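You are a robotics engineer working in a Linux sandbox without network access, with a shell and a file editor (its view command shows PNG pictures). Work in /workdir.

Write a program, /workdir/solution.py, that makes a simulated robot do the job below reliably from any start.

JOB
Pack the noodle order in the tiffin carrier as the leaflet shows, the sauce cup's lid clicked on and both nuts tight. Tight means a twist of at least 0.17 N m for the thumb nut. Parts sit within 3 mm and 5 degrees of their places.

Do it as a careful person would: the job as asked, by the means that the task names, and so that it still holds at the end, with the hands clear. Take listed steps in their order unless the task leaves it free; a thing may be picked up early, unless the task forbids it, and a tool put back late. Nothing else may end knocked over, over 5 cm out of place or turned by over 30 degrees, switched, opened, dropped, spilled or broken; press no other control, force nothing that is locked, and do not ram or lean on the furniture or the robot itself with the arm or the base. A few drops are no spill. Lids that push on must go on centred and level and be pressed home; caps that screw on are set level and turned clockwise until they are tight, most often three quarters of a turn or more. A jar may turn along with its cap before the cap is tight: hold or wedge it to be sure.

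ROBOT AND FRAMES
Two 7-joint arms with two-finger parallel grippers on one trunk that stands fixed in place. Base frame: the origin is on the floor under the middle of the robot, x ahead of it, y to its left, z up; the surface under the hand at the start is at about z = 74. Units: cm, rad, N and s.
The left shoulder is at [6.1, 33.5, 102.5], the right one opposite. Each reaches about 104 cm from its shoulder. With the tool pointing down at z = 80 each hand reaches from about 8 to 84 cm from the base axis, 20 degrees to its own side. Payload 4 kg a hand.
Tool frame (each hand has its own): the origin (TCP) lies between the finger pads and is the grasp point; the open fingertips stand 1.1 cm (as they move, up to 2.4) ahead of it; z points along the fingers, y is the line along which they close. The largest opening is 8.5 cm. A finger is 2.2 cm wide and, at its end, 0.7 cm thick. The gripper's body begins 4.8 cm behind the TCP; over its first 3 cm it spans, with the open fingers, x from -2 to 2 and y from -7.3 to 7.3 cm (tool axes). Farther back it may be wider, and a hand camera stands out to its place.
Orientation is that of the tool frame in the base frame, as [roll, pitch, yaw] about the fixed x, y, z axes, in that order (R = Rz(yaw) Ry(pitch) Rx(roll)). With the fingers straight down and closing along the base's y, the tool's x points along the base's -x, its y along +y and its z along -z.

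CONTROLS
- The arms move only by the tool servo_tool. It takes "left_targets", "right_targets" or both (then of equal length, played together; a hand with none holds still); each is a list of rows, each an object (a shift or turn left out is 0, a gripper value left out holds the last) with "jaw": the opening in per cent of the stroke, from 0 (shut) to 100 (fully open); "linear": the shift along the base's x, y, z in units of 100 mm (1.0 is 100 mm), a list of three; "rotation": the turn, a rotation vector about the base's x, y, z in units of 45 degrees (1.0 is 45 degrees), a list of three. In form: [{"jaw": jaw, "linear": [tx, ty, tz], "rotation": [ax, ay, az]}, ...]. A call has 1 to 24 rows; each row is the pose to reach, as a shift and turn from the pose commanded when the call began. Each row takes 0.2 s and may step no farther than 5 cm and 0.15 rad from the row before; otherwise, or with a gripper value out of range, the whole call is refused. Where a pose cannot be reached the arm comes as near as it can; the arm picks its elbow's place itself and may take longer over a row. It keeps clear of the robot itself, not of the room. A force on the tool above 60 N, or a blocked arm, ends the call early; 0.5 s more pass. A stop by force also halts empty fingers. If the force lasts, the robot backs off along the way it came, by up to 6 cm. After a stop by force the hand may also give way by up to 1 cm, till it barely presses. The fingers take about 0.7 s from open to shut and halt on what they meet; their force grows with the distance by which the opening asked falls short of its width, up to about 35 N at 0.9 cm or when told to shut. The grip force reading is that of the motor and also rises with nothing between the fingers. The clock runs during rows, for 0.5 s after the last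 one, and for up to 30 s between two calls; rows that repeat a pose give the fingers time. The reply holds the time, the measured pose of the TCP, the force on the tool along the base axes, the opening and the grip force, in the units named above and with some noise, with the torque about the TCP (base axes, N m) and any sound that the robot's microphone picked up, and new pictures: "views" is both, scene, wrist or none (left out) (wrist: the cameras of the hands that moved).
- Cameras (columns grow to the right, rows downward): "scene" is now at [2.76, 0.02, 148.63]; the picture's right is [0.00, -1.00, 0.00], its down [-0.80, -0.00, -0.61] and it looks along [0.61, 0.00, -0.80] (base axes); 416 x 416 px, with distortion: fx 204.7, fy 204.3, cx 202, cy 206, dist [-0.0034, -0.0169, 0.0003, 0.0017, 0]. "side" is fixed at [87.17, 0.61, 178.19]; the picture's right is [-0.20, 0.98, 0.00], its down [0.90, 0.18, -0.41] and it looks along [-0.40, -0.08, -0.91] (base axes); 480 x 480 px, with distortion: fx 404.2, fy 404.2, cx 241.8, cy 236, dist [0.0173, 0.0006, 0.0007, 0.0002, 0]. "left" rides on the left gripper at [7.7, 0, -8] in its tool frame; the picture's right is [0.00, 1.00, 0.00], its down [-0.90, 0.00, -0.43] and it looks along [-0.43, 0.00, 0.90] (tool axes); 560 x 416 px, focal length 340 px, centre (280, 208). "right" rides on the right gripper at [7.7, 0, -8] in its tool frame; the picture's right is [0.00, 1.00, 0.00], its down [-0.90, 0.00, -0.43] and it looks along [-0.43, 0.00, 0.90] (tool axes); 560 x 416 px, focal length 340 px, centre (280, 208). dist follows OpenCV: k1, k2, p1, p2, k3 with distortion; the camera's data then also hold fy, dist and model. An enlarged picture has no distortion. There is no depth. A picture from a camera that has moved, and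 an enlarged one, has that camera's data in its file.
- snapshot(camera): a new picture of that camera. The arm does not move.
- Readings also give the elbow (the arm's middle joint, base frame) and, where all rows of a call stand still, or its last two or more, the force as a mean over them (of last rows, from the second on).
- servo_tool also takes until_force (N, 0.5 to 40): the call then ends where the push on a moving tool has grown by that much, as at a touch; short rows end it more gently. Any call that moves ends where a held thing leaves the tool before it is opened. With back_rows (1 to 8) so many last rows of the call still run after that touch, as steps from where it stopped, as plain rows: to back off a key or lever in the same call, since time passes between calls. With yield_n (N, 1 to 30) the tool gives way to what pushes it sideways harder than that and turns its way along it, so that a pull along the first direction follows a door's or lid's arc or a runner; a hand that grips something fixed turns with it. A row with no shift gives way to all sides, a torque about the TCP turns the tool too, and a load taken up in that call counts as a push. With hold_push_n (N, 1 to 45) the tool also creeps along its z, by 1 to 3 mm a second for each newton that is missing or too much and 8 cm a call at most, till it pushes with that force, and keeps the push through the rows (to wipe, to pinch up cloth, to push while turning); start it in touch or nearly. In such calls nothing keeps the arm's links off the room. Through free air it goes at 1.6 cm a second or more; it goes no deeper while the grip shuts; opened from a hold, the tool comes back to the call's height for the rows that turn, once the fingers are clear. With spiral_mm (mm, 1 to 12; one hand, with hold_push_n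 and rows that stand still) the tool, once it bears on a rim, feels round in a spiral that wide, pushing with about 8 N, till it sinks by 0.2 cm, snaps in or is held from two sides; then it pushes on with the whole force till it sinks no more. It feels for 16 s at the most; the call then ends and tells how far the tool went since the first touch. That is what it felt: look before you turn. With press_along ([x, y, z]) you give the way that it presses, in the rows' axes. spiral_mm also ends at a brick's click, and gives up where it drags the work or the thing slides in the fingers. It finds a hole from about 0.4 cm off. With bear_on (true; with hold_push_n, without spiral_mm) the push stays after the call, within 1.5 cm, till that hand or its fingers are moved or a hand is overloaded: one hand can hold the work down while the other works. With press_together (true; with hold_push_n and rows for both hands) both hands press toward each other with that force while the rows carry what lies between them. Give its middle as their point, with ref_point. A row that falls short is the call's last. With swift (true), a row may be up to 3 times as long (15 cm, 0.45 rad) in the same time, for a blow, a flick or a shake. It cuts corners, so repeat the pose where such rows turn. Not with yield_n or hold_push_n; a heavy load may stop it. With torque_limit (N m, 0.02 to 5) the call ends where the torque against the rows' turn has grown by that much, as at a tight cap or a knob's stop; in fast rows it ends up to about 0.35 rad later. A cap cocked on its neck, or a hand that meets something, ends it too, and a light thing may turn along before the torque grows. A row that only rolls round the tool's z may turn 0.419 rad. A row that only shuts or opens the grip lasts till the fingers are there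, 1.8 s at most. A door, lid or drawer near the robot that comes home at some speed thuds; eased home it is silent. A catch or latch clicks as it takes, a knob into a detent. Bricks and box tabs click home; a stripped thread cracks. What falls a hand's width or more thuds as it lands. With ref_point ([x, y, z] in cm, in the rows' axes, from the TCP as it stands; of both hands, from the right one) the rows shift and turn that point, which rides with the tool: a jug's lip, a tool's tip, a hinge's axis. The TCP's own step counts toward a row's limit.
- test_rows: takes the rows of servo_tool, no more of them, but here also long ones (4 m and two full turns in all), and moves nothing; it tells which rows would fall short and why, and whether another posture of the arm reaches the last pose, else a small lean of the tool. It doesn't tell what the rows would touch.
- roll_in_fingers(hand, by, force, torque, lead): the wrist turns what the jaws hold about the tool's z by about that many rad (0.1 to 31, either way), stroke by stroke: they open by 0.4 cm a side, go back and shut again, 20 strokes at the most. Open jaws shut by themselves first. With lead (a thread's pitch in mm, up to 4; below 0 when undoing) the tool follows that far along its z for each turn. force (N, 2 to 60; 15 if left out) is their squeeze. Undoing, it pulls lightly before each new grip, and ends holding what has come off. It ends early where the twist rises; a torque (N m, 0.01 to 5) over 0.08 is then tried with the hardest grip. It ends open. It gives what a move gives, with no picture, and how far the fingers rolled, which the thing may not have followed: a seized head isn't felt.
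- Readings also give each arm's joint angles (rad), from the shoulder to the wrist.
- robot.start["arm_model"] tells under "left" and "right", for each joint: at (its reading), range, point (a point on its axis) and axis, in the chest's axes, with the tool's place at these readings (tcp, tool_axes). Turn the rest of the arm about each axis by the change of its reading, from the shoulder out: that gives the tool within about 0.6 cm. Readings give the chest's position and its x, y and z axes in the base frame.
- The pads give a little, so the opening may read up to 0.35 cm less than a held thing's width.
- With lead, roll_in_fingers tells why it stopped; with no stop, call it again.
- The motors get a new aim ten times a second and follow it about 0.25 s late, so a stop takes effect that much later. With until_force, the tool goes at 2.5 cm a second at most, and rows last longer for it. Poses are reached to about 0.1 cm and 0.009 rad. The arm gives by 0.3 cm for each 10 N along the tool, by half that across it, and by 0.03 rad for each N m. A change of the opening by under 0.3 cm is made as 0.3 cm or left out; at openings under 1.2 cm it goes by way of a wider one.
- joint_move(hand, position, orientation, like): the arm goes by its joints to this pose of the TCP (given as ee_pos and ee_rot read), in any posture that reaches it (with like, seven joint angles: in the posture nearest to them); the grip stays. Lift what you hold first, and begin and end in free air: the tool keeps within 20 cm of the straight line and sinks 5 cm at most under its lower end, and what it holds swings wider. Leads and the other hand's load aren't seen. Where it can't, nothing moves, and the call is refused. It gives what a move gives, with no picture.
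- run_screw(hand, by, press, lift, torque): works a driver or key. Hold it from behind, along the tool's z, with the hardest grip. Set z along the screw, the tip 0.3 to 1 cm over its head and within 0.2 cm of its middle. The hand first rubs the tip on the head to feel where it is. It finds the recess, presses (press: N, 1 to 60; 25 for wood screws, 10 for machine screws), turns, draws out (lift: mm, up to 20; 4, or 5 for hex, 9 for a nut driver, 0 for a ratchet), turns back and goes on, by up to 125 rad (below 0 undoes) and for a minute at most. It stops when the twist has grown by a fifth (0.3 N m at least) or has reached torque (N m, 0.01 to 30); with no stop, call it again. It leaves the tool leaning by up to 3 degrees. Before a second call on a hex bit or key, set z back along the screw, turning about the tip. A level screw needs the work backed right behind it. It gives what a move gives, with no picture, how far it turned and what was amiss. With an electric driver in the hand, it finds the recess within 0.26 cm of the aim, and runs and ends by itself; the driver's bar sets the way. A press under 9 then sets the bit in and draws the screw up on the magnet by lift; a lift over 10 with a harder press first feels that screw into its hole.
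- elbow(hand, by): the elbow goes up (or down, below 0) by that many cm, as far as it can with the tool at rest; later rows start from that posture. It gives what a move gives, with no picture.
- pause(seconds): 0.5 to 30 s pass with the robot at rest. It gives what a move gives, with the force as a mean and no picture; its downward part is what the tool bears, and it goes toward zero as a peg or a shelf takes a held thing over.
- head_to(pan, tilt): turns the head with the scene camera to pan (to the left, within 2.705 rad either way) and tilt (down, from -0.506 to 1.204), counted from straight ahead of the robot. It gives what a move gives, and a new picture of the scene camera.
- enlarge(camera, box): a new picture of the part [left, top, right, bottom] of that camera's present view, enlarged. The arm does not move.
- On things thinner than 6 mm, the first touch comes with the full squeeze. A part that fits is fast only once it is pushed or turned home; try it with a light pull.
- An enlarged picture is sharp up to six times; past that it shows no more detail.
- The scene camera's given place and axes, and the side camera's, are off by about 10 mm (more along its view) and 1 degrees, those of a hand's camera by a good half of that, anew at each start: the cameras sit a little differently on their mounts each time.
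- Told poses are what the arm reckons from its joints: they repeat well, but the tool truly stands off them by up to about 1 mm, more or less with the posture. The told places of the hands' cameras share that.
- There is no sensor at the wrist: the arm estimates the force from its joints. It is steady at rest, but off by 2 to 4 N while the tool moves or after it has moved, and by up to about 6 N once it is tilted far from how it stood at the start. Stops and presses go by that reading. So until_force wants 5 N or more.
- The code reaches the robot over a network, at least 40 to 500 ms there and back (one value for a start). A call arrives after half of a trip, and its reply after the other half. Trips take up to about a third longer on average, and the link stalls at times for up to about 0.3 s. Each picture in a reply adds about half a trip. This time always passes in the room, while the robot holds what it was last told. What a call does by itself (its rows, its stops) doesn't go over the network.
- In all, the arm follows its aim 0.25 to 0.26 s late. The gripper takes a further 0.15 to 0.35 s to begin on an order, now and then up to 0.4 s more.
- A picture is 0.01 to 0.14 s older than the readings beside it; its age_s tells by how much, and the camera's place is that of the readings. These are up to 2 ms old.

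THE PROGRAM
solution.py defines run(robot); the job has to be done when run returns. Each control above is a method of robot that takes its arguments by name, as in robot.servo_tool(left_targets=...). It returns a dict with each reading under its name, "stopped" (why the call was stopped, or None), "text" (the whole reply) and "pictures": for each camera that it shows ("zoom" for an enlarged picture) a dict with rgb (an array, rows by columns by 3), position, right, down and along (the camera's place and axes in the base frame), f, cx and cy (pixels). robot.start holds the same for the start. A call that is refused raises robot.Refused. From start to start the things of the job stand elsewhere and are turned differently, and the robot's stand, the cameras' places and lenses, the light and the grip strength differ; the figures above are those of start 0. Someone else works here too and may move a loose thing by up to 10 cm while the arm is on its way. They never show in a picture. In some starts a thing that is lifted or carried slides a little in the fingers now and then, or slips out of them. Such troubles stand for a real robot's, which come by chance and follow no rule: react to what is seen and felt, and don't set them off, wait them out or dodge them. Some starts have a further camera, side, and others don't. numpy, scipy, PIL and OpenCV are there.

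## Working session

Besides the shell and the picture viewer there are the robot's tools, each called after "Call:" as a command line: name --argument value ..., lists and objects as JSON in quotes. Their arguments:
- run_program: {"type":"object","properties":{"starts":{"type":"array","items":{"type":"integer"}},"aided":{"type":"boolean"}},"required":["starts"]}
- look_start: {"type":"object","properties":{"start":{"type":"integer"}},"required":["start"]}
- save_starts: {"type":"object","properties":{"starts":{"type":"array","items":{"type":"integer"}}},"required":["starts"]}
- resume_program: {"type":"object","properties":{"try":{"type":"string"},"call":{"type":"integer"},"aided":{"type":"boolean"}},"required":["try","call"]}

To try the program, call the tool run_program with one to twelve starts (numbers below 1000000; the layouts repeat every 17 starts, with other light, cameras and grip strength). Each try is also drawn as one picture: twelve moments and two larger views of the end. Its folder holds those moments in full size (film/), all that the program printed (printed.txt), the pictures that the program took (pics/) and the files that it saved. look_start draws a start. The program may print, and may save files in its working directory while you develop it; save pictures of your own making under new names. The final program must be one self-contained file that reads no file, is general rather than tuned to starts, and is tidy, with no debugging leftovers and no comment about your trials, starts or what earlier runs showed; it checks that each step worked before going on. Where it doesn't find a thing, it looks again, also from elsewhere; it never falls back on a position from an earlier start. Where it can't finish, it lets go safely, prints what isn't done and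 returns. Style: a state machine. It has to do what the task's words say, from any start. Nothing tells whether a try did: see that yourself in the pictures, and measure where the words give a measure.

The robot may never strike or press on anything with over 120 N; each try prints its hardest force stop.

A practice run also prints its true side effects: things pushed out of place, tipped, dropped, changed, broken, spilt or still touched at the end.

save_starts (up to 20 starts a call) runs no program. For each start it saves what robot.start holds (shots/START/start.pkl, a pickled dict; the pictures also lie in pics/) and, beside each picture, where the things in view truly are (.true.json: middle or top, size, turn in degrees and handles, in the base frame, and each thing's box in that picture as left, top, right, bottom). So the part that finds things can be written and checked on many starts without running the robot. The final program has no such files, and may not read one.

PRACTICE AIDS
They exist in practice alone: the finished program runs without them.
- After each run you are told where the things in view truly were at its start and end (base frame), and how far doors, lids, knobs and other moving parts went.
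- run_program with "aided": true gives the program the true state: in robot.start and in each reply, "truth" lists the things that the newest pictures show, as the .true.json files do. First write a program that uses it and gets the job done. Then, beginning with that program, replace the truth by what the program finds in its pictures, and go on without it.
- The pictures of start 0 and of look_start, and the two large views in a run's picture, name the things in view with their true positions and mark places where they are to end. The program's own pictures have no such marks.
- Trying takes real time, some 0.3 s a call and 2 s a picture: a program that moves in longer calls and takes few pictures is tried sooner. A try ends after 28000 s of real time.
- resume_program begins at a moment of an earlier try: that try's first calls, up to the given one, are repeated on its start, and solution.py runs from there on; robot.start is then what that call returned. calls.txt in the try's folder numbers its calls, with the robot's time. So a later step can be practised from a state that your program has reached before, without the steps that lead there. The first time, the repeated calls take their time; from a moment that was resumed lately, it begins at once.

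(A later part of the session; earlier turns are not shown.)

```bash
cd /workdir; cat dev/src/40_parts.py dev/src/30_view.py
```

```text
# ---------------------------------------------------------------- the parts
#
# Each part has its origin in the middle of its underside, z up and x along its length.

TABLE = 74.0
TABLETOP = np.array([(x, y, TABLE) for x in np.arange(40, 86, 1.5) for y in np.arange(-48, 42, 1.5)])
ROD_X, ROD_RADIUS, ROD_TOP = 6.8, 0.298, 19.3
BASE_TOP = 0.83
TIN_RADIUS, TIN_TOP, TIN_FLOOR, TIN_PITCH, EAR_TOP = 5.43, 5.2, 0.7, 4.8, 4.2
BALL_RADIUS, BALL_PITCH = 1.33, 2.54
CUP_TOP, CAP_TOP, NUT_TOP, NEST_TOP = 2.82, 1.0, 1.37, 2.9
BAR_TOP, GRIP_AXIS = 2.1, 6.22
LID_SEAT, HANDLE_SEAT = 15.0, 15.95
NUT_START, NUT_SEAT, THREAD_PITCH = 18.65, 18.05, 0.1
BOARD_TOP = 0.8

# Colours as View.tone gives them, and by how much they vary.
COLOURS = {
    'green': ((-0.24, -0.17, -0.33), (0.15, 0.13, 0.45)),
    'yellow': ((0.16, -0.50, -0.25), (0.08, 0.25, 0.35)),
    'red': ((0.48, -0.04, -0.75), (0.27, 0.09, 0.40)),
    'wood': ((0.26, -0.16, -0.40), (0.11, 0.10, 0.35)),
    'meat': ((0.12, -0.13, 0.00), (0.05, 0.06, 0.40)),
    'noodle': ((0.20, -0.65, 0.00), (0.08, 0.20, 0.45)),
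    'sauce': ((0.68, -0.26, -0.40), (0.30, 0.26, 0.40)),
    'orange': ((0.41, -0.47, 0.10), (0.15, 0.30, 0.30)),
    'cream': ((0.02, -0.09, 0.47), (0.07, 0.08, 0.20)),
    'white': ((0.02, -0.04, 0.42), (0.06, 0.06, 0.25)),
    'black': ((0.00, 0.00, -0.60), (0.05, 0.06, 0.42)),
    'paper': ((0.05, -0.09, 0.00), (0.03, 0.04, 0.30)),
}


def rim_outline(eye):
    return np.vstack([flank(ring((0, 0, 5.05), 5.28, 72, s), s * 0.147, eye) for s in SIDES])


def ear_outline(eye):
    ears = np.vstack([e for s in SIDES for e in (ring((s * ROD_X, 0, EAR_TOP), 0.45, 20),
                                                 tab(s, 5.9, 7.87, 1.05, EAR_TOP, 0.3, 8, eye))])
    return ears[~behind_drum(ears[:, :3], eye, 5.5, 5.3)]


def tin_outline(eye):
    return np.vstack([rim_outline(eye), ear_outline(eye)])


def rod_outline(eye, side, low, high, count):
    rod = line((side * ROD_X, 0, low), (side * ROD_X, 0, high), count)
    return np.vstack([flank(rod, s * ROD_RADIUS, eye) for s in SIDES])


def tip_outline(eye, side, length):
    axis = vec(side * ROD_X, 0, 0)
    chamfer = lathe([(ROD_RADIUS, ROD_TOP - length), (ROD_RADIUS, ROD_TOP - 0.17), (0.2, ROD_TOP)], 24, eye - axis)
    end = np.vstack([ring((0, 0, ROD_TOP), 0.2, 16), chamfer[chamfer[:, 2] > ROD_TOP - 0.2]])
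    return np.vstack([shifted(end, *axis), rod_outline(eye, side, ROD_TOP - length, ROD_TOP - 0.2, 14)])


def base_outline(eye):
    return np.vstack([ring((0, 0, BASE_TOP), 5.58, 48)] + [tab(s, 5.7, 8.08, 1.27, 0.78, 0.7, 5, eye) for s in SIDES])


def frame_outline(eye):
    return np.vstack([base_outline(eye)] + [rod_outline(eye, s, 1.5, 19, 16) for s in SIDES])


def handle_outline(eye):
    bar = np.vstack([e for s in SIDES for e in (ring((s * ROD_X, 0, BAR_TOP), 0.4, 16),
                                                tab(s, 3.6, 8.0, 1.19, BAR_TOP, 0.25, 10, eye))])
    bar = bar[~behind_rod(bar[:, :3], eye, (-3, 0, GRIP_AXIS), (3, 0, GRIP_AXIS), 0.85)]
    grip = line((-2, 0, GRIP_AXIS), (2, 0, GRIP_AXIS), 14)
    return np.vstack([bar] + [flank(grip, s * 0.79, eye) for s in SIDES])


def lid_rim_outline(eye):
    return lathe([(5.4, 0.57), (5.4, 0.8)], 80, eye)


def lid_outline(eye):
    return np.vstack([lid_rim_outline(eye), lathe([(1.03, 1.15), (1.03, 2.26)], 24, eye, 1)])


def cup_outline(eye):
    wall, sauce = lathe([(2.05, 0), (2.4, 2.7)], 32, eye), ring((0, 0, 2.48), 2.266, 48, 1)
    at_rim = sauce[:, :2] + (eye[:2] - sauce[:, :2]) * (CUP_TOP - 2.48) / max(1.0, eye[2] - 2.48)
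    return np.vstack([ring((0, 0, CUP_TOP), 2.45, 48, -1), ring((0, 0, CUP_TOP), 2.31, 48, 1), wall[wall[:, 2] < 1],
                      sauce[np.linalg.norm(at_rim, axis=1) < 2.28]])


def cap_outline(eye):
    return lathe([(2.75, 0), (2.75, 0.85), (2.68, CAP_TOP)], 60, eye)


def nut_outline(eye):
    return np.vstack([lathe([(1.2, 0), (1.2, 1.27), (1.1, NUT_TOP)], 40, eye, 1), ring((0, 0, NUT_TOP), 0.34, 10, 1)])


def skewer_outline(eye):
    centres = [vec(k * BALL_PITCH, 0, BALL_RADIUS) for k in (-1, 0, 1)]
    circle, pieces = ring((0, 0, 0), BALL_RADIUS, 36, -1), []
    for centre in centres:
        facing = turned(lean_between(UP, unit(eye - centre)))
        pieces.append(np.c_[circle[:, :3] @ facing.T + centre, circle[:, 3:6] @ facing.T, circle[:, 6]])
    ends = np.vstack([line((s * 4.0, 0, BALL_RADIUS), (s * 4.45, 0, BALL_RADIUS), 8) for s in SIDES])
    pieces.append(np.vstack([flank(ends, s * 0.15, eye) for s in SIDES]))
    for (k, edges), (other, centre) in itertools.product(enumerate(pieces), enumerate(centres)):
        if k != other:
            pieces[k] = pieces[k][~behind_rod(pieces[k][:, :3], eye, centre, centre, 1.1 * BALL_RADIUS)]
    return np.vstack(pieces)


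def nest_outline(eye):
    return lathe(bun(2.67, NEST_TOP), 48, eye, -1)


def board_outline(eye):
    return np.vstack([tab(s, 0, 10, 4.25, BOARD_TOP, 0, 12, -UP) for s in SIDES])


def leaflet_face(across, up):
    return vec(-9.65 + 13.4 * up, 21 * across, 26.5 * up)


def leaflet_outline(eye):
    corners = [leaflet_face(*corner) for corner in ((-1, 0.5), (-1, 0), (1, 0), (1, 0.5))]
    return np.vstack([line(a, b, 16) for a, b in zip(corners, corners[1:])])


def leaflet_skin():
    face = [leaflet_face(across, up) for across in np.linspace(-1, 1, 31) for up in np.linspace(0, 1, 22)]
    ends = [leaflet_face(s, up) + vec(back, 0, 0) for s in SIDES for up in np.linspace(0, 1, 22)
            for back in np.arange(1.5, 19.3 * (1 - up) + 1, 1.5)]
    return np.array(face + ends)


def disc(radius, z, x=0.0):
    return np.vstack([ring((x, 0, z), radius * share, count)[:, :3] for share, count in ((0.4, 3), (1, 7))])


class Shape:
    """What is known beforehand of a kind of part.

    Its patches tell where it has which colour, the first of them in its middle; one without is spotted
    by a ring. Its slack tells how far it may lie off level, where it can lie on the board. A food has
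    a blend of colours in which it stands out.
    """

    def __init__(self, outline, hull, patches=(), cue=None, yaws=(0.0,), slack=(0, 0, 0), skin=None, blend=None):
        self.outline, self.hull, self.patches, self.cue, self.yaws = outline, np.array(hull), patches, cue, yaws
        self.round, self.blend = len(yaws) == 1, blend
        self.slack = vec(0.4, 0.4, *slack, 0 if self.round else 0.07)
        self.skin = skin_of(self.hull) if skin is None else skin
        self.footprint = np.unique(skin_of(self.hull).round(1) * vec(1, 1, 0), axis=0)
        self.radius = float(np.linalg.norm(self.skin[:, :2], axis=1).max())
        self.height = float(self.skin[:, 2].max())

    def jobs(self, views):
        """Its outline paired with each view, in the colours in which that shows best."""
        return [(self.outline, view.blended(self.blend) if self.blend else view) for view in views]


HALF_TURN = np.arange(20) * math.pi / 20
FRAME = Shape(frame_outline, [puck(5.58, 0, BASE_TOP), block((-8.1, -1.3, 0), (8.1, 1.3, 0.8))]
              + [puck(0.3, 0, ROD_TOP, s * ROD_X) for s in SIDES], cue=ring((0, 0, 0.6), 5.58, 24), yaws=HALF_TURN)
TIN = Shape(tin_outline, [puck(TIN_RADIUS, 0, TIN_TOP), block((-7.9, -1.1, 3.9), (7.9, 1.1, EAR_TOP))],
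            cue=ring((0, 0, 5.05), 5.28, 24), yaws=HALF_TURN,
            skin=np.vstack([ring((0, 0, z), r, 40)[:, :3] for r, z in ((5.13, 5.1), (5.43, 5.1), (5.3, 3), (5.3, 1))]
                           + [tab(s, 5.4, 7.9, 1.1, EAR_TOP, 0, 3, -UP)[:, :3] for s in SIDES]))
SKEWER = Shape(skewer_outline, [block((-3.7, -1.3, 0), (3.7, 1.3, 2.6)), block((-4.6, -0.2, 1.1), (4.6, 0.2, 1.5))],
               [(np.vstack([disc(0.7, BALL_RADIUS, k * BALL_PITCH) for k in (-1, 0, 1)]), 'meat')],
               yaws=HALF_TURN, slack=(0.4, 0, 0.15), blend=(2, -2, 0))
NEST = Shape(nest_outline, [puck(2.65, 0, NEST_TOP)], [(disc(1.7, 2.0), 'noodle')], slack=(0.4, 0, 0),
             blend=(0.5, 0.5, -1))
CUP = Shape(cup_outline, [puck(2.46, 0, CUP_TOP)], [(disc(1.2, 2.2), 'sauce')])
CAP = Shape(cap_outline, [puck(2.75, 0, CAP_TOP)], [(disc(1.9, 0.8), 'orange')])
LID = Shape(lid_outline, [puck(5.43, 0, 0.9), puck(1.0, 0, 2.4)],
            [(disc(0.45, 1.9), 'black'), (ring((0, 0, 0.8), 4.2, 12)[:, :3], 'cream')])
HANDLE = Shape(handle_outline, [block((-8, -1.2, 1.8), (8, 1.2, BAR_TOP)), block((-4.6, -1.2, 0), (4.6, 1.2, 1.8)),
                                block((-3.3, -0.8, BAR_TOP), (3.3, 0.8, 7.0))],
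               [(line((-2, 0, GRIP_AXIS), (2, 0, GRIP_AXIS), 8)[:, :3], 'wood')], yaws=HALF_TURN)
NUT = Shape(nut_outline, [puck(1.2, 0, NUT_TOP)], [(disc(0.7, 0.8), 'black')])
BOARD = Shape(board_outline, [block((-10, -4.25, 0), (10, 4.25, 0.5))],
              [(np.vstack([disc(3, BOARD_TOP, x) for x in (-6, 0, 6)]), 'white')], yaws=HALF_TURN)
LEAFLET = Shape(leaflet_outline, [block((-9.65, -21, 0), (25, 21, 26.5))],
                [(np.array([leaflet_face(a, up) for a in np.linspace(-0.95, 0.95, 10) for up in (0.03, 0.2)]), 'paper')],
                yaws=np.arange(-7, 8) * rad(4), skin=leaflet_skin())


class Part:
    """A thing on the table and where it was last seen."""

    def __init__(self, name, shape, pose=None):
        self.name, self.shape, self.pose = name, shape, pose
        self.packed = False
        self.screwed = 0.0       # how far a nut has been turned down its rod

    def points(self):
        return self.pose(self.shape.skin)


# ---------------------------------------------------------------- pictures

class View:
    """A picture of a hand's camera, with the pose of that hand."""

    def __init__(self, picture, tool, mount):
        self.rgb = np.ascontiguousarray(picture['rgb'])
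        self.f, self.centre = picture['f'], vec(picture['cx'], picture['cy']) - 0.5
        self.tool, self.mount = tool, mount
        self.log = cv2.GaussianBlur(np.log(self.rgb.astype(np.float32) + 25), (0, 0), 0.7)
        self.maps, self.rough = {}, 0.0      # by how many cm an edge may differ from its model
        self.clear = np.pad(np.ones(np.array(self.rgb.shape[:2]) - 6, np.float32), 3)

    @property
    def camera(self):
        return self.tool @ self.mount

    def pixels(self, local):
        return self.centre + self.f * local[..., :2] / np.maximum(local[..., 2:], 0.5)

    def project(self, points):
        return self.pixels(self.camera.inv()(points))

    def sample(self, image, pixels):
        return cv2.remap(image, pixels.astype(np.float32), None, cv2.INTER_LINEAR)

    def shows(self, points):
        return self.sample(self.clear, self.project(points)[None])[0] > 0.5

    def cover(self, hull, pose):
        """Leaves out the part of the picture that this hull fills."""
        for row in hull:
            corners = self.project(pose(skin_of([row + vec(0, 0, 0, 0.08, 0.08, 0.08, 0)], 1.5 if row[6] else 20)))
            cv2.fillConvexPoly(self.clear, cv2.convexHull(corners.round().astype(np.int32)), 0)
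        self.maps = {}
        return self

    def blended(self, weights):
        """This view in a blend of its colours that sets a food off as a light patch without texture."""
        view, blend = copy.copy(self), cv2.GaussianBlur(self.log @ np.float32(weights), (0, 0), 0.7)
        blend = np.minimum(blend - np.percentile(blend, 25), 0.4)
        view.log, view.maps, view.rough = np.dstack([blend] * 3).astype(np.float32), {}, 0.1
        view.tone = self.tone
        return view

    def grain(self, blur):
        """Which way the edges run at each pixel, as a doubled angle, spread over about so many pixels."""
        level = round(2 * math.log2(max(blur, 1)))
        if level not in self.maps:
            dx, dy = (cv2.Sobel(self.log, -1, a, b, scale=1 / 8) for a, b in ((1, 0), (0, 1)))
            xx, yy, xy = (dx * dx).sum(2), (dy * dy).sum(2), (dx * dy).sum(2)
            grain = np.dstack([xx - yy, 2 * xy]) * (self.clear / (xx + yy + 0.025 ** 2))[..., None]
            spread = 2 ** (level / 2)
            self.maps[level] = cv2.GaussianBlur(grain, (0, 0), spread) * math.hypot(1, spread / 1.5)
        return self.maps[level]

    def tone(self):
        """Red over green, blue over green and brightness at each pixel, compared with the table's."""
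        if 'tone' not in self.maps:
            red, green, blue = cv2.split(self.log)
            tone = np.dstack([red - green, blue - green, green])
            table = TABLETOP[self.shows(TABLETOP)]
            samples = self.sample(tone, self.project(table)[None])[0] if len(table) > 20 else tone[self.clear > 0]
            self.maps['tone'] = tone - np.median(samples, axis=0)
        return self.maps['tone']

    def likeness(self, colour, pixels):
        """How much these pixels are of the colour, and which of them show."""
        (middle, spread), shown = COLOURS[colour], self.sample(self.clear, pixels)
        unlike = (abs(self.sample(self.tone(), pixels) - middle) / spread).max(2)
        return np.array([np.clip((1.6 - unlike) / 0.6, 0, 1) * shown, shown])

    def contrast(self, pixels, normals, polarity, offsets):
        """The strength of an edge at these offsets, half a pixel apart, along each normal."""
        steps = np.r_[offsets[0] - 0.5, offsets, offsets[-1] + 0.5]
        centres = pixels[:, None] + steps[:, None] * normals[:, None]
        along = 1.5 * np.c_[-normals[:, 1], normals[:, 0]][:, None]
        profile = sum(self.sample(self.log, centres + k * along) for k in (-1, 0, 1)) / 3
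        slope = profile[:, 2:] - profile[:, :-2]
        wrong = (polarity[:, None] * slope.sum(2) < 0) | (self.sample(self.clear, centres[:, 1:-1]) < 1)
        return np.where(wrong, 0, np.linalg.norm(slope, axis=2))


def nudged(pose, frame, step):
    """The pose after a step: a shift along and a turn about the frame's axes."""
    turn = turned(frame.R @ step[3:])
    return Pose(frame(step[:3]) + turn @ (pose.p - frame.p), turn @ pose.R)


def lattice(extent, spacing, *directions):
    """Steps that shift along the directions, up to the extent either way."""
    ticks = np.arange(-extent, extent + spacing / 2, spacing)
    shifts = np.array(list(itertools.product(ticks, repeat=len(directions)))) @ np.array(directions)
    return np.c_[shifts, 0 * shifts]


def evidence(jobs, pose, steps, blur, frame=None, patches=()):
    """How well the views bear a thing out at each of these steps from the pose, give or take blur (cm).

    jobs holds pairs of an outline and a view, patches pairs of points on the thing and their colour.
    """
    frame = frame or Pose(pose.p)
    turns = frame.R @ Rotation.from_rotvec(steps[:, 3:]).as_matrix() @ frame.R.T
    axes, origins = turns @ pose.R, frame(steps[:, :3]) + turns @ (pose.p - frame.p)
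    total, weight = np.zeros(len(steps)), np.full(len(steps), 0.3)
    for outline, view in jobs:
        camera = view.camera
        edges = outline(pose.inv()(camera.p))
        seen_at = camera.inv()(origins)
        extent = np.linalg.norm(edges[:, :3], axis=1).max()
        near = (abs(seen_at[:, :2]) - extent < (seen_at[:, 2:] + extent) * FIELD).all(1)
        if not near.any():
            continue
        into_camera, seen_at = axes[near].transpose(0, 2, 1) @ camera.R, seen_at[near, None]
        points, tangents = edges[:, :3] @ into_camera + seen_at, edges[:, 3:6] @ into_camera
        u, v = np.moveaxis(unit(tangents[..., :2] * points[..., 2:] - points[..., :2] * tangents[..., 2:]), 2, 0)
        pixels = view.pixels(points)
        grain = view.sample(view.grain(blur * view.f / max(5, np.median(points[:, 0, 2]))), pixels)
        clear = view.sample(view.clear, pixels)
        share = clear.mean(1)
        score = (np.minimum(grain[..., 0] * (v * v - u * u) - 2 * grain[..., 1] * u * v, 1) * clear).mean(1)
        for spots, colour in patches:
            like, shown = view.likeness(colour, view.pixels(spots @ into_camera + seen_at)).mean(2)
            score = np.maximum(score, 0) * (0.1 + 0.9 * like / np.maximum(shown, 0.3))
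        total[near] += score * share
        weight[near] += share ** 2
    return total / weight


def search(jobs, pose, slack, blurs, frame=None, patches=(), count=300):
    """Tries many poses within the slack (cm, rad), ever closer round the best. Gives the pose and its evidence."""
    frame = frame or Pose(pose.p)
    slack = np.maximum(vec(*slack), 1e-7)
    dice = np.random.default_rng(0)
    best, spread, score = np.zeros(6), slack, np.zeros(1)
    for blur in blurs:
        steps = best + spread * np.r_[np.zeros((1, 6)), dice.normal(size=(count, 6))]
        score = evidence(jobs, pose, steps, blur, frame, patches)
        order = np.argsort(0.01 * ((steps / slack) ** 2).sum(1) - score)
        best, score = steps[order[0]], score[order[0]]
        spread = 0.3 * spread + 0.7 * np.sqrt(((steps[order[1:count // 20]] - best) ** 2).mean(0))
    return nudged(pose, frame, best), float(score)


class Trace:
    """An outline laid over a view, each sample matched to the likeliest edge within reach (cm)."""

    def __init__(self, outline, pose, view, reach):
        camera = view.camera
        edges = outline(pose.inv()(camera.p))
        edges = edges[view.shows(pose(edges[:, :3]))]
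        self.view, self.points, self.polarity = view, pose(edges[:, :3]), edges[:, 6]
        self.pixels = view.project(self.points)
        if len(edges):
            outward = np.cross(self.points - camera.p, edges[:, 3:6] @ pose.R.T) @ camera.R
            outward /= np.linalg.norm(outward[:, :2], axis=1, keepdims=True)
            scale = view.f / camera.inv()(self.points)[:, 2]
            span = (reach + 2 * view.rough) * float(np.median(scale)) + 1.5
            self.gain = scale[:, None] * outward @ camera.R.T
            self.miss, strength = self.match(outward[:, :2], span)
            self.trust = np.clip((strength - 0.012) / 0.05, 0, 1)
            self.spread = max(0.6, span / 5) + view.rough * scale
            self.borne_out = (abs(self.miss) < 0.8 + (0.02 + view.rough) * scale) & (strength > 0.03)

    def match(self, normals, span):
        offsets = np.arange(-math.ceil(span), math.ceil(span) + 0.1, 0.5)
        strength = self.view.contrast(self.pixels, normals, self.polarity, offsets)
        middle = strength[:, 1:-1]
        peaks = np.where((middle >= strength[:, :-2]) & (middle > strength[:, 2:]), middle, 0)
        best = (np.sqrt(peaks) * np.exp(-(offsets[1:-1] / span) ** 2)).argmax(1)
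        before, top, after = (strength[np.arange(len(best)), best + k] for k in range(3))
        shift = 0.25 * (before - after) / np.minimum(before - 2 * top + after, -1e-6)
        return offsets[best + 1] + np.clip(shift, -0.5, 0.5), peaks[np.arange(len(best)), best]

    def rows(self, frame):
        """How far each sample moves in the picture for a step in the frame's axes."""
        return np.c_[self.gain @ frame.R, np.cross(self.points - frame.p, self.gain) @ frame.R]


def traces_of(jobs, pose, reach):
    traces = [Trace(outline, pose, view, reach) for outline, view in jobs]
    return [trace for trace in traces if len(trace.points) > 3]


def support(traces):
    """The share of the samples that lies on edges."""
    return float(np.concatenate([t.borne_out for t in traces]).mean()) if traces else 0.0


def robust_step(traces, rows, slack, so_far):
    """The change of the unknowns that brings most samples onto their edges."""
    rows, slack = np.vstack(rows), np.maximum(vec(*slack), 1e-7)
    miss, trust, spread = (np.concatenate([getattr(t, name) for t in traces]) for name in ('miss', 'trust', 'spread'))
    step = np.zeros(len(slack))
    for softness in (3, 2, 1, 1, 1):
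        weight = trust / (1 + ((miss - rows @ step) / (softness * spread)) ** 2) ** 2 / (2 * spread) ** 2
        step = np.linalg.solve(rows.T @ (rows * weight[:, None]) + np.diag(slack ** -2),
                               rows.T @ (weight * miss) - so_far / slack ** 2)
    return step


def fit(jobs, pose, slack, reaches, frame=None):
    """Draws a thing's outlines onto the edges nearby. Gives the pose and its support."""
    frame = frame or Pose(pose.p)
    so_far, traces = np.zeros(6), []
    for reach in reaches:
        traces = traces_of(jobs, pose, reach)
        if traces:
            step = robust_step(traces, [t.rows(frame) for t in traces], slack, so_far)
            pose, frame, so_far = nudged(pose, frame, step), frame.moved(frame.R @ step[:3]), so_far + step
    return pose, support(traces)
```

```bash
cd /workdir; cat dev/src/20_arm.py; cat /tmp/sv.txt | tail -70
```

```text
# ---------------------------------------------------------------- the arms

WRIST = 30.95            # from the wrist's centre to the TCP
UPPER_ARM, FOREARM, REACH = 42.08, 31.43, 72.9
POSTURE = [-0.25, 0.1, 0.0, 1.7, 0.0, 1.35]       # joint angles at rest, with the elbow up
FAR_SIDE = -20           # how far a hand goes over to the other arm's side
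CAMERA = Pose([7.69, 0, -8.0], np.array([[0, -0.9027, -0.4302], [1, 0, 0], [0, -0.4302, 0.9027]]))
PICTURE = (560, 416)
FOCAL = 340.1
FIELD = vec(*PICTURE) / 2 / FOCAL


class Arm:
    """One arm with its gripper and hand camera."""

    def __init__(self, robot, side):
        self.robot, self.side = robot, side
        self.sign = 1 if side == 'left' else -1
        self.shoulder = vec(6.0, self.sign * 33.5, 102.5)
        self.mount, self.pad_jobs, self.calibrated = CAMERA, None, False
        self.sounds = []
        self.read(robot.start)

    def read(self, reply):
        def get(name):
            return reply[self.side + '_' + name]
        self.pose = Pose(get('ee_pos'), Rotation.from_euler('xyz', get('ee_rot')).as_matrix())
        self.force = vec(*reply.get(self.side + '_mean force', get('wrist_force')))  #D
        self.torque = vec(*get('torque'))  #D
        self.opening, self.grip_force = get('opening'), get('gripper_force')
        self.joints = get('joint angles')
        self.elbow = vec(*get('elbow'))
        self.sounds += re.findall(r'heard: (.*)', reply['text'])

    def call(self, control, **arguments):
        try:
            reply = getattr(self.robot, control)(**arguments)
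        except self.robot.Refused as refusal:
            dbg('REFUSED', control, refusal)  #D
            raise Setback('%s was refused: %s' % (control, refusal))
        _x = _note(control, reply)  #D
        self.read(reply)
        _y, _l = yaw_and_lean(self.pose)  #D
        dbg(self.side[0], control[:5], self.pose.p, 'yaw %.1f' % math.degrees(_y), 'lean', np.degrees(_l[:2]), 'F', self.force, 'Tz %.2f' % self.torque[2], 'op', self.opening, reply[self.side + '_gripper_force'], 'q467 %.2f %.2f %.2f q123 %.1f %.1f %.1f sw %.0f' % (self.joints[3], self.joints[5], self.joints[6], *self.joints[:3], math.degrees(self.swivel())), _x.replace('the force on the tool changed by as much as was asked; the commanded pose now lies on the row\'s line, as far along as the tool got', 'TOUCH'))  #D
        return reply

    # ---- what the arm can reach

    def wrist_of(self, pose):
        return pose.p - WRIST * pose.R[:, 2] - self.shoulder

    def wound_yaw(self, pose):
        """The tool's yaw, counted in the one turn that the last joint covers."""
        azimuth = bearing(self.wrist_of(pose))
        return azimuth + (yaw_and_lean(pose)[0] - azimuth) % TURN

    def stretch(self, pose):
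        """How much farther the arm could reach at this pose."""
        distance = norm(self.wrist_of(pose))
        return min(REACH - distance, distance - 30)

    def spare(self, point):
        """How much farther the arm could reach with its TCP at this point and the fingers down."""
        return min(REACH - math.dist(point + WRIST * UP, self.shoulder), self.sign * point[1] - FAR_SIDE)

    def margin(self, pose):
        """Room left at this pose before a joint's end, in cm of reach (10 degrees count as 2 cm)."""
        wrist, spare = self.wrist_of(pose), self.stretch(pose)
        if spare < 0:
            return spare
        distance = norm(wrist)
        bend = math.acos((distance ** 2 + FOREARM ** 2 - UPPER_ARM ** 2) / (2 * distance * FOREARM))
        elevation = math.asin(wrist[2] / distance) - bend
        forearm = heading(bearing(wrist)) * math.cos(elevation) + UP * math.sin(elevation)
        pitch_room = 2.0 - math.acos(float(forearm @ pose.R[:, 2]))
        roll_room = math.pi - 0.25 - abs(self.wound_yaw(pose) - bearing(wrist) - math.pi)
        return min(spare, 11.5 * pitch_room, 11.5 * roll_room)

    def swivel(self):
        """How far the elbow has swung aside from straight up."""
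        axis = unit(self.wrist_of(self.pose))
        elbow = self.elbow - self.shoulder
        top = unit(UP - axis * axis[2])
        return math.atan2(elbow @ np.cross(axis, top), elbow @ top)

    def raise_elbow(self):
        axis = unit(self.wrist_of(self.pose))
        elbow = self.elbow - self.shoulder
        radius = norm(elbow - axis * (elbow @ axis))
        sunk = radius * (1 - math.cos(self.swivel()))
        if sunk > 1.5:
            self.call('elbow', hand=self.side, by=sunk)

    def untangle(self):
        """Where the upper arm has got into a twist, brings it back to the usual posture."""
        if max(abs(self.joints[0]), abs(self.joints[2])) > 1.7:
            self.call('joint_move', hand=self.side, position=list(self.pose.p), like=POSTURE + [self.joints[6]],
                      orientation=list(Rotation.from_matrix(self.pose.R).as_euler('xyz')))

    # ---- moves

    def yaw_now(self):
        guess = bearing(self.wrist_of(self.pose)) + math.pi - self.sign * self.joints[6]
        return guess + wrap(yaw_and_lean(self.pose)[0] - guess)

    def row(self, pose, opening=None):
        row = {'linear': list((pose.p - self.pose.p) / 10),
               'rotation': list(rotvec_of(pose.R @ self.pose.R.T) / (math.pi / 4))}
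        return row if opening is None else dict(row, jaw=min(100.0, max(0.0, 100 * opening / STROKE)))

    def servo(self, rows, **options):
        """One call of these rows. Gives why it was stopped, if it was."""
        return self.call('servo_tool', **{self.side + '_targets': rows}, **options)['stopped'] or ''

    def play(self, poses, jaw=None, **options):
        stopped = self.servo([self.row(poses[0], jaw)] + [self.row(pose) for pose in poses[1:]], **options)
        if 'left the tool' in stopped:
            raise Setback('a part slipped out of the %s hand' % self.side)
        return stopped

    def path(self, goals, step=4.0, turn=0.135, unwind=None):
        """Rows along straight lines through the goals; on the way to unwind, the last joint gets back in its range."""
        rows, p = [], self.pose.p
        yaw, lean = self.yaw_now(), yaw_and_lean(self.pose)[1]
        for goal in goals:
            goal_yaw, goal_lean = yaw_and_lean(goal)
            goal_yaw = self.wound_yaw(goal) if goal is unwind else yaw + wrap(goal_yaw - yaw)
            angle = math.hypot(goal_yaw - yaw, norm(goal_lean - lean)) * 1.04
            count = math.ceil(max(norm(goal.p - p) / step, angle / turn))
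            for share in np.arange(1, count + 1) / max(count, 1):
                rows.append(tool_pose(p + share * (goal.p - p), yaw + share * (goal_yaw - yaw),
                                      lean + share * (goal_lean - lean)))
            p, yaw, lean = goal.p, goal_yaw, goal_lean
        return rows + [goals[-1]]

    def follow(self, rows, jaw=None):
        """Goes through free air; a stop or a shortfall is a setback."""
        while rows:
            size = math.ceil(len(rows) / math.ceil(len(rows) / 24))
            batch, rows = rows[:size], rows[size:]
            stopped, jaw = self.play(batch, jaw), None
            if not stopped and not self.stands_at(batch[-1]):
                stopped = self.play(self.path(batch[-1:])[:24])
            if stopped:
                raise Bump('the %s arm was stopped: %s' % (self.side, stopped))
            if not self.stands_at(batch[-1]):
                raise Setback('the %s arm fell short' % self.side)

    def move(self, *goals, step=2.0):
        self.follow(self.path(goals, step))

    def stands_at(self, goal):
        return norm(self.pose.p - goal.p) < 0.6 and norm(rotvec_of(self.pose.R @ goal.R.T)) < 0.04

    def lower(self, point, force=6, axis=UP, step=1.0):
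        """Brings the TCP down the axis to the point, without turning, or to what it meets. Gives the way left."""
        left = float((self.pose.p - point) @ axis)
        for _ in range(4):
            heights = np.linspace(left, 0, min(22, math.ceil(abs(left) / step)) + 1)[1:]
            stopped = self.play([Pose(point + h * axis, self.pose.R) for h in (*heights, 0)], until_force=force)
            before, left = left, float((self.pose.p - point) @ axis)
            if not stopped or before - left < 0.25 or left < 0.1:
                break
        return left

    def grip(self, *openings, at=None):
        """Brings the fingers to one opening after another, where they are or at a pose close by."""
        for stages in (openings, openings[-1:]):
            if not self.servo([self.row(at or self.pose, opening) for opening in stages + stages[-1:] * 3]):
                break

    def twist(self, angle, pitch, torque):
        """Screws down what it holds by one stroke and lets go. Gives the turn made and whether the torque was met."""
        before = self.yaw_now()
        reply = self.call('roll_in_fingers', hand=self.side, by=angle, force=40, lead=10 * pitch, torque=torque)
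        firm = bool(re.search('stopped:.*(torque asked for|turns too hard)', reply['text']))
        if not firm and 'stopped:' in reply['text']:
            raise Setback('the %s hand could not finish its twist' % self.side)
        return before - self.yaw_now(), firm

    # ---- pictures

    def view_of(self, picture):
        view = View(picture, self.pose, self.mount)
        _keep(view, self.side, self.opening)  #D
        return view

    def snapshot(self):
        reply = self.robot.snapshot(camera=self.side)
        _note('snapshot', reply)  #D
        return self.view_of(reply['pictures'][self.side]).cover(finger_hull(self.opening), self.pose)

    def measure_pads(self):
        """Finds how the camera sits on the hand from pictures of the finger pads."""
        _TAG[0] = 'pads'  #D
        self.grip(0)
        shut = self.enlarge(vec(280, 297), 180)
        self.grip(STROKE)
        opened = [self.enlarge(vec(column, 326), 220) for column in (130, 430)]
        self.mount, self.pad_jobs, share = mount_from_pads(shut, opened)
        dbg('   pads %.2f' % share)  #D
        _TAG[0] = 'survey'  #D

    def pixels(self, points):
        q = (self.pose @ self.mount).inv()(points)
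        return vec(*PICTURE) / 2 + FOCAL * q[..., :2] / np.maximum(q[..., 2:], 0.1)

    def enlarge(self, centre, width):
        width = min(max(width, PICTURE[0] / 6), PICTURE[0])
        half = vec(*PICTURE) * width / PICTURE[0] / 2
        centre = np.clip(centre, half, vec(*PICTURE) - half)
        reply = self.robot.enlarge(camera=self.side, box=[int(round(v)) for v in (*(centre - half), *(centre + half))])
        _note('enlarge', reply)  #D
        return self.view_of(reply['pictures']['zoom'])

    def zoom(self, points, border=8):
        """An enlarged picture that just holds these points."""
        pixels = np.clip(self.pixels(points), 0, PICTURE)
        low, high = pixels.min(0) - border, pixels.max(0) + border
        view = self.enlarge((low + high) / 2, max((high - low) * vec(1, PICTURE[0] / PICTURE[1])))
        return view.cover(finger_hull(self.opening), self.pose)
```

```bash
cd /workdir; cat dev/src/60_plan.py; cat dev/src/05_debug.py
```

```text
# ---------------------------------------------------------------- ways to hold the parts

ALL_ROUND = np.arange(24) * TURN / 24
EITHER_WAY = (0.0, math.pi)
PITCHES = (0.0, 0.35, -0.35, 0.55, -0.55, 0.75, -0.75)


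class Grip:
    """A pose of the tool in a part's axes, in which the fingertips reach down to a given point."""

    def __init__(self, point, width, yaw=0.0, pitch=0.0, packs=True):
        axes = rz(yaw) @ DOWN @ turned([0, pitch, 0])
        tip = vec(-0.65 * np.sign(pitch), 0, tips_ahead(width))
        self.pose = Pose(vec(*point) + 0.45 * abs(math.sin(pitch)) * UP - axes @ tip, axes)
        self.packs = packs
        self.effort = abs(pitch) * (5 if pitch > 0 else 9)      # a low camera sees the part badly

    def rolled(self, angle, height):
        """This grip, swung about a level bar that runs along the part at this height."""
        self.pose = Pose(height * UP, turned([angle, 0, 0])) @ self.pose.up(-height)
        self.effort += 5 * abs(angle)
        return self


class Hold:
    """How a kind of part is held: its width in the fingers, the opening asked, its grips, and how it may slide."""

    def __init__(self, width, squeeze, grips, play):
        self.width, self.squeeze, self.grips, self.play = width, squeeze, grips, vec(*play)
        self.narrow, self.wide = width + 0.95, width + 2.3

    def fits(self, arm, force=0.7):
        """Whether the fingers have the part between them."""
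        return max(0.12, self.width - 0.45) < arm.opening < self.width + 0.45 and arm.grip_force > force

    def close(self, arm):
        """Shuts the fingers on the part, in small steps on one that is delicate. Tells whether they hold it."""
        if not self.squeeze:
            arm.grip(0)
            return self.fits(arm)
        for opening in self.squeeze - 0.09 * np.arange(5):
            arm.grip(opening + 0.7, opening + 0.7, opening + 0.7, opening + 0.35)
            arm.grip(opening)
            if self.fits(arm, 1.4):
                return True
        return False


def round_hold(width, squeeze, tips, steepest=0.0):
    grips = [Grip((0, 0, tips), width, 0, pitch, abs(pitch) <= steepest) for pitch in PITCHES]
    return Hold(width, squeeze, grips, (0.3, 0.05, 0.2, 0.01, 0.04, 0))


HOLDS = {
    FRAME: Hold(0.58, 0, [Grip((ROD_X, 0, 14.8), 0.58, s * math.pi / 2, pitch) for pitch in PITCHES[:3] for s in SIDES],
                (0, 0, 0.2, 0.02, 0.04, 0.05)),
    TIN: Hold(0.48, 0, [Grip(5.16 * heading(math.pi / 2 + off) + 2 * UP, 0.48, off + flip, pitch, not (off or pitch))
                        for pitch in PITCHES for off in (0, 0.45, -0.45, 0.9, -0.9) for flip in EITHER_WAY],
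              (0.03, 0.02, 0.3, 0.006, 0.04, 0.05)),
    SKEWER: Hold(2.55, 2.52, [Grip((0, 0, 0.95), 2.56, s * 0.32, pitch, not pitch) for pitch in PITCHES for s in SIDES],
                 (0.3, 0.08, 0.2, 0, 0.05, 0.05)),
    HANDLE: Hold(1.57, 0, [Grip((0, 0, 4.4), 1.57, 0, pitch, abs(pitch) < 0.4) for pitch in PITCHES]
                 + [Grip((0, 0, 4.4), 1.57, packs=abs(roll) < 0.4).rolled(roll, GRIP_AXIS) for roll in PITCHES[1:5]],
                 (0.3, 0.04, 0.2, 0.03, 0.04, 0.01)),
    NEST: round_hold(5.15, 5.04, 1.0), CUP: round_hold(4.8, 4.5, 1.1), CAP: round_hold(5.47, 5.2, 0.2),
    LID: round_hold(2.03, 0, 1.15, 0.35), NUT: round_hold(2.35, 0, 0.3),
}


# ---------------------------------------------------------------- room to move

ENTRY = TABLE + ROD_TOP + 1.3        # the height at which a part passes over the rods


class Body:
    """The room that a hand takes up, with what it carries."""

    def __init__(self, opening, load=None, held=None):
        self.solids = [(gripper_hull(opening), Pose((0, 0, 0)))] + ([(load.hull, held)] if load else [])

    def gap(self, pose, points):
        return min(gap(hull, pose @ offset, points) for hull, offset in self.solids)

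    def lowest(self, pose):
        return min(lowest(hull, pose @ offset) for hull, offset in self.solids)


def route(arm, goal, body, points, floor):
    """Rows that lead up, across with the body above the floor, and down to the goal."""

    def climb(pose, extra, inward):
        """The highest pose in reach above this one, and the nearest one from which to cross."""
        height = pose.p[2] + max(0.0, floor + extra - body.lowest(pose))
        while pose.p[2] < height - 0.01 and arm.stretch(pose.up(1)) > 0.5:
            pose = pose.at_height(min(height, pose.p[2] + 1))
        inwards = -heading(bearing(arm.wrist_of(pose)))
        options = [pose.at_height(height).moved(by * inwards) for by in range(inward, 30)]
        return pose, next((option for option in options if arm.stretch(option) > 0.3), options[0])

    def passable(rows, wanted):
        return all(arm.stretch(row) > -0.2 for row in rows) and all(body.gap(row, points) > wanted for row in rows)

    if norm((goal.p - arm.pose.p)[:2]) < 6 and abs(arm.wound_yaw(goal) - arm.yaw_now()) < 0.4:
        if passable(arm.path([goal], 1.0), min(1.5, body.gap(arm.pose, points), body.gap(goal, points)) - 0.2):
            return arm.path([goal], 2.0)
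    for extra, inward in ((0, 0), (3, 0), (0, 10), (7, 0), (4, 12), (0, 20), (9, 12), (9, 22), (16, 12)):
        (top, start), (over, end) = climb(arm.pose, extra, inward), climb(goal, extra, inward)
        goals = [top, start, end, over, goal]
        wanted = min(1.2, body.gap(top, points) - 0.1, body.gap(over, points) - 0.1)
        crossing = arm.path(goals[:4], 2.0, unwind=end)[len(arm.path(goals[:1], 2.0)) - 1:]
        if passable(crossing, wanted):
            return arm.path(goals, unwind=end)
    raise Setback('the %s arm has no free way' % arm.side)


def viewpoints(arm, target, distance, points):
    """Poses from which the camera has the target in the middle of its picture, each with its awkwardness."""
    body, found = Body(STROKE), []
    for pitch, yaw in itertools.product((0, 0.25, -0.25, 0.5, -0.5), ALL_ROUND):
        axes = rz(yaw) @ DOWN @ turned([0, pitch, 0])
        pose = Pose(target - axes @ CAMERA(vec(0, 0, distance)), axes)
        if arm.margin(pose) > 1.5 and arm.sign * pose.p[1] > FAR_SIDE and body.gap(pose, points) > 3:
            found.append((pose, 4 * abs(pitch) + 0.3 * abs(arm.wound_yaw(pose) - arm.yaw_now())))
    return found


# ---------------------------------------------------------------- planning a carry

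def hover_height(shape, grip, opening):
    """How far above its grip the open hand just clears the part."""
    return shape.height + 0.8 - lowest(finger_hull(opening)[[0, 5]], grip.pose)


class Plan:
    """An arm takes a part that lies at start, by a grip and with an opening, and brings it to target."""

    def __init__(self, arm, part, grip, opening, start, target, packs):
        self.arm, self.part, self.grip, self.opening = arm, part, grip, opening
        self.start, self.target, self.packs = start, target, packs
        self.hold = HOLDS[part.shape]


class Planner:
    """Works out how a part is best carried."""

    def __init__(self, arms, scene, part, failures):
        self.scene, self.part, self.hold, self.failures = scene, part, HOLDS[part.shape], failures
        self.points = scene.points(part)
        self.spins = [upright((0, 0, 0), yaw) for yaw in (ALL_ROUND if part.shape.round else EITHER_WAY)]
        self.holders = list(itertools.product(arms, self.hold.grips))
        self.hulls = {opening: gripper_hull(opening) for opening in (self.hold.wide, self.hold.narrow)}
        self.takes = self.takes_at(part.pose, self.holders)

    def cost(self, arm, tool, rise, opening, least_gap):
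        """What speaks against coming down to this pose from so much higher."""
        margin = min(arm.margin(tool), arm.margin(tool.up(rise)))
        if margin < 0.8 or arm.sign * tool.p[1] < FAR_SIDE or lowest(self.hulls[opening], tool) < TABLE + 0.1:
            return math.inf
        room = gap(self.hulls[opening], tool, self.points)
        if room < least_gap:
            return math.inf
        failures = sum(arm is failed and norm(pose.p - tool.p) < 4 and np.trace(pose.R.T @ tool.R) > 2.8
                       for failed, pose in self.failures)
        return (0.4 * max(0, 3 - margin) + 0.8 * max(0, 2 - room) + 0.05 * max(0, -arm.sign * tool.p[1])
                + 0.15 * abs(arm.wound_yaw(tool) - math.pi) + 0.7 * (opening == self.hold.narrow)
                + 3 * self.hidden(tool.up(rise)(CAMERA.p), tool.p) + 1.5 * failures)

    def hidden(self, eye, target):
        """How much of the view from the eye to the target is blocked, from 0 to 1."""
        along = (self.points - eye) @ (target - eye) / norm(target - eye) ** 2
        apart = np.linalg.norm(self.points - eye - along[:, None] * (target - eye), axis=1)
        return min(1.0, np.sum((along > 0) & (along < 0.8) & (apart < 0.8 + 1.7 * along)) / 8)

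    def ways(self, pose, holders, rise, openings, least_gap):
        """For each arm and grip that can get there: the cost, the part's pose as they face it, and the opening."""
        ways = {}
        for arm, grip in holders:
            best = min(((self.cost(arm, pose @ spin @ grip.pose, rise(grip), opening, least_gap), pose @ spin, opening)
                        for spin in self.spins for opening in openings), key=lambda way: way[0])
            if best[0] < math.inf:
                ways[arm, grip] = best
        return ways

    def takes_at(self, pose, holders):
        return self.ways(pose, holders, lambda grip: hover_height(self.part.shape, grip, self.hold.wide),
                         (self.hold.wide, self.hold.narrow), 0.3)

    def carry(self, takes, places, packs):
        """The cheapest plan that joins one of the takes to one of the places."""
        holders = [holder for holder in takes if holder in places]
        if not holders:
            return None
        arm, grip = best = min(holders, key=lambda holder: takes[holder][0] + places[holder][0] + holder[1].effort)
        return Plan(arm, self.part, grip, takes[best][2], takes[best][1], places[best][1], packs)

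    def set_down(self, spot):
        return self.carry(self.takes, self.ways(spot, self.takes, lambda grip: 3, [self.hold.narrow], 0.8), False)

    def pack(self, target, at_once=True):
        """The plan that packs the part, or else one that lays it where it can be taken to be packed."""
        places = self.ways(target, [(arm, grip) for arm, grip in self.holders if grip.packs],
                           lambda grip: ENTRY - target.p[2], [self.hold.narrow], 0.1)
        plan = self.carry(self.takes, places, True) if at_once else None
        if plan or not places or not self.takes:
            return plan
        crews = [{arm for arm, _ in ways} for ways in (places, self.takes)]
        spots = [pose for pose in table_grid(72, 45, 1.5, self.part.shape.yaws[::5])
                 if all(any(arm.spare(pose.p + 10 * UP) > 3 for arm in crew) for crew in crews)]
        spots = [(0.04 * (norm(pose.p - self.part.pose.p) + norm(pose.p - target.p)) - min(room, 6), pose)
                 for pose, room in zip(spots, self.scene.rooms(self.part, spots)) if room > 1.5]
        for _, spot in sorted(spots, key=lambda entry: entry[0])[:40]:
            plan = self.takes_at(spot, places) and self.set_down(spot)
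            if plan:
                return plan
        return None


def table_grid(depth, width, spacing, yaws):
    return [upright((x, y, TABLE), yaw) for x in np.arange(38, depth, spacing)
            for y in np.arange(-width, width, spacing) for yaw in yaws]


class Stations:
    """Rates the places where the frame might stand while it is packed."""

    def __init__(self, arms, scene):
        self.arms, self.scene = arms, scene
        self.points = scene.points(scene.frame, scene.tins[0])
        self.fingers = finger_hull(HOLDS[TIN].narrow)
        self.shares = vec(*(np.mean([arm.sign * part.pose.p[1] > 0 for part in scene.known()]) for arm in arms))

    def rating(self, pose, least):
        """How well the arms get at a frame that stands so, or None where they have less to spare than this."""
        askew = wrap(pose.yaw - math.pi / 2, math.pi)
        pose = upright(pose.p, math.pi / 2 + askew)
        first_tin = pose @ HOLDS[TIN].grips[0].pose.up(BASE_TOP)
        spots = pose([(ROD_X, 0, 23.3), (-ROD_X, 0, 23.3), (0, 0, 27.5), (0, 5.2, 25)])
        spare = np.array([[arm.spare(spot) for spot in spots] for arm in self.arms])
        needed = min(spare[0, 0], spare[1, 1], spare[:, 2].max())
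        if needed < least or abs(askew) > rad(32):
            return None
        room = gap(self.fingers, first_tin, self.points)
        if room < least - 0.4:
            return None
        return min(needed, 2.5) + min(room, 1.5) + float(self.shares @ np.clip(spare, 0, 2).sum(1)) - abs(askew)

    def suits(self):
        return self.rating(self.scene.frame.pose, 0.85) is not None

    def plan(self, failures):
        """The plan that sets the frame at the best of them."""
        frame = self.scene.frame
        rated = [(self.rating(pose, 1.1), pose) for pose in table_grid(68, 12, 0.7, np.radians((75, 90, 105)))]
        rated = [(rating, pose) for rating, pose in rated if rating is not None]
        rooms = self.scene.rooms(frame, [pose for _, pose in rated])
        stations = [(rating + 2 * min(room, 1.5) + 0.4 * min(room, 5) - 0.03 * norm(pose.p - frame.pose.p), pose)
                    for (rating, pose), room in zip(rated, rooms) if room > 0.7]
        planner = Planner(self.arms, self.scene, frame, failures)
        plans = (planner.set_down(pose) for _, pose in sorted(stations, key=lambda entry: -entry[0])[:40])
        return next(filter(None, plans), None)
import pickle, time as _time  #D
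import numpy as _np  #D
_np.set_printoptions(precision=2, suppress=True, linewidth=170)  #D
_LOG = open('log.txt', 'w')  #D
_NOW = [0.0, 0]  #D
_T0 = _time.time()  #D
_TRUTH = {}  #D
def dbg(*a):  #D
    print('%4d %6.1f' % (_NOW[1], _NOW[0]), *a, *(['wall %d' % (_time.time() - _T0)] if a[0] == '==' else []), file=_LOG); _LOG.flush()  #D
def _note(name, r):  #D
    _NOW[1] += 1  #D
    _NOW[0] = r.get('time', _NOW[0])  #D
    if r.get('truth'): _TRUTH['now'] = r['truth']  #D
    return ' | '.join(l for l in r['text'].split('\n') if not (l.startswith(('time:', 'left_', 'right_', 'chest', 'head pan')) or 'joints allow' in l))  #D
_TAG = ['']  #D
def _keep(view, side, opening):  #D
    with open('views.pkl', 'ab') as f:  #D
        import cv2  #D
        pickle.dump(dict(call=_NOW[1], tag=_TAG[0], png=cv2.imencode('.png', view.rgb)[1], f=view.f, c=view.centre, side=side, opening=opening,  #D
                         tool=(view.tool.p, view.tool.R), mount=(view.mount.p, view.mount.R), truth=_TRUTH.get('now')), f)  #D
_NAMES = {'frame': 'tiffin frame', 'skewer': 'meatball skewer', 'sauce cup': 'chilli sauce cup', 'handle': 'carrying handle', 'first nut': 'thumb nut', 'second nut': 'thumb nut'}  #D
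def _truth(part, pose=None):  #D
    names, near = [_NAMES.get(part.name, part.name)], (pose or part.pose).p  #D
    for t in _TRUTH.get('now') or []:  #D
        if t['name'] in names and norm(vec(*t['centre']) - near) < 14: dbg('   TRUTH', t['name'], t['centre'], t['yaw'], t['tilt'], t['foot_top_z'])  #D
def _dump(J):  #D
    P = lambda q: q and (q.p.tolist(), q.R.tolist())  #D
    with open('states.pkl', 'ab') as f:  #D
        pickle.dump(dict(call=_NOW[1], time=_NOW[0], parts=[(P(p.pose), p.packed) for p in J.scene.parts], screwed=[n.screwed for n in J.scene.nuts], done=[s.done for s in J.steps],  #D
                         mounts=[P(a.mount) for a in J.arms], covered=J.scene.covered[ConvexHull(J.scene.covered).vertices].tolist() if len(J.scene.covered) else []), f)  #D
def _final(J):  #D
    r = J.arms[0].robot.snapshot(camera='scene'); _note('snapshot', r)  #D
    T = {t['name']: t for t in r.get('truth') or []}  #D
    if 'tiffin frame' not in T: return  #D
    f = T['tiffin frame']  #D
    rel = lambda n: '%s %.1f %.1f z%.1f' % (n.split()[-1], *(T[n]['centre'][i] - f['centre'][i] for i in (0, 1)), T[n]['foot_top_z'][0]) + (' t%d' % T[n]['tilt'] if T[n]['tilt'] else '') if n in T else '-'  #D
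    dbg('FINAL', ' | '.join(rel(n) for n in ('meatball skewer', 'noodle nest', 'chilli sauce cup', 'cup lid', 'tiffin lid', 'carrying handle')), '| yaw %d' % (((T['meatball skewer']['yaw'] - f['yaw'] + 90) % 180 - 90) if 'meatball skewer' in T else 99), '| nuts', [t['foot_top_z'][0] for t in r['truth'] if t['name'] == 'thumb nut'], [round(math.degrees(n.screwed)) for n in J.scene.nuts])  #D
```

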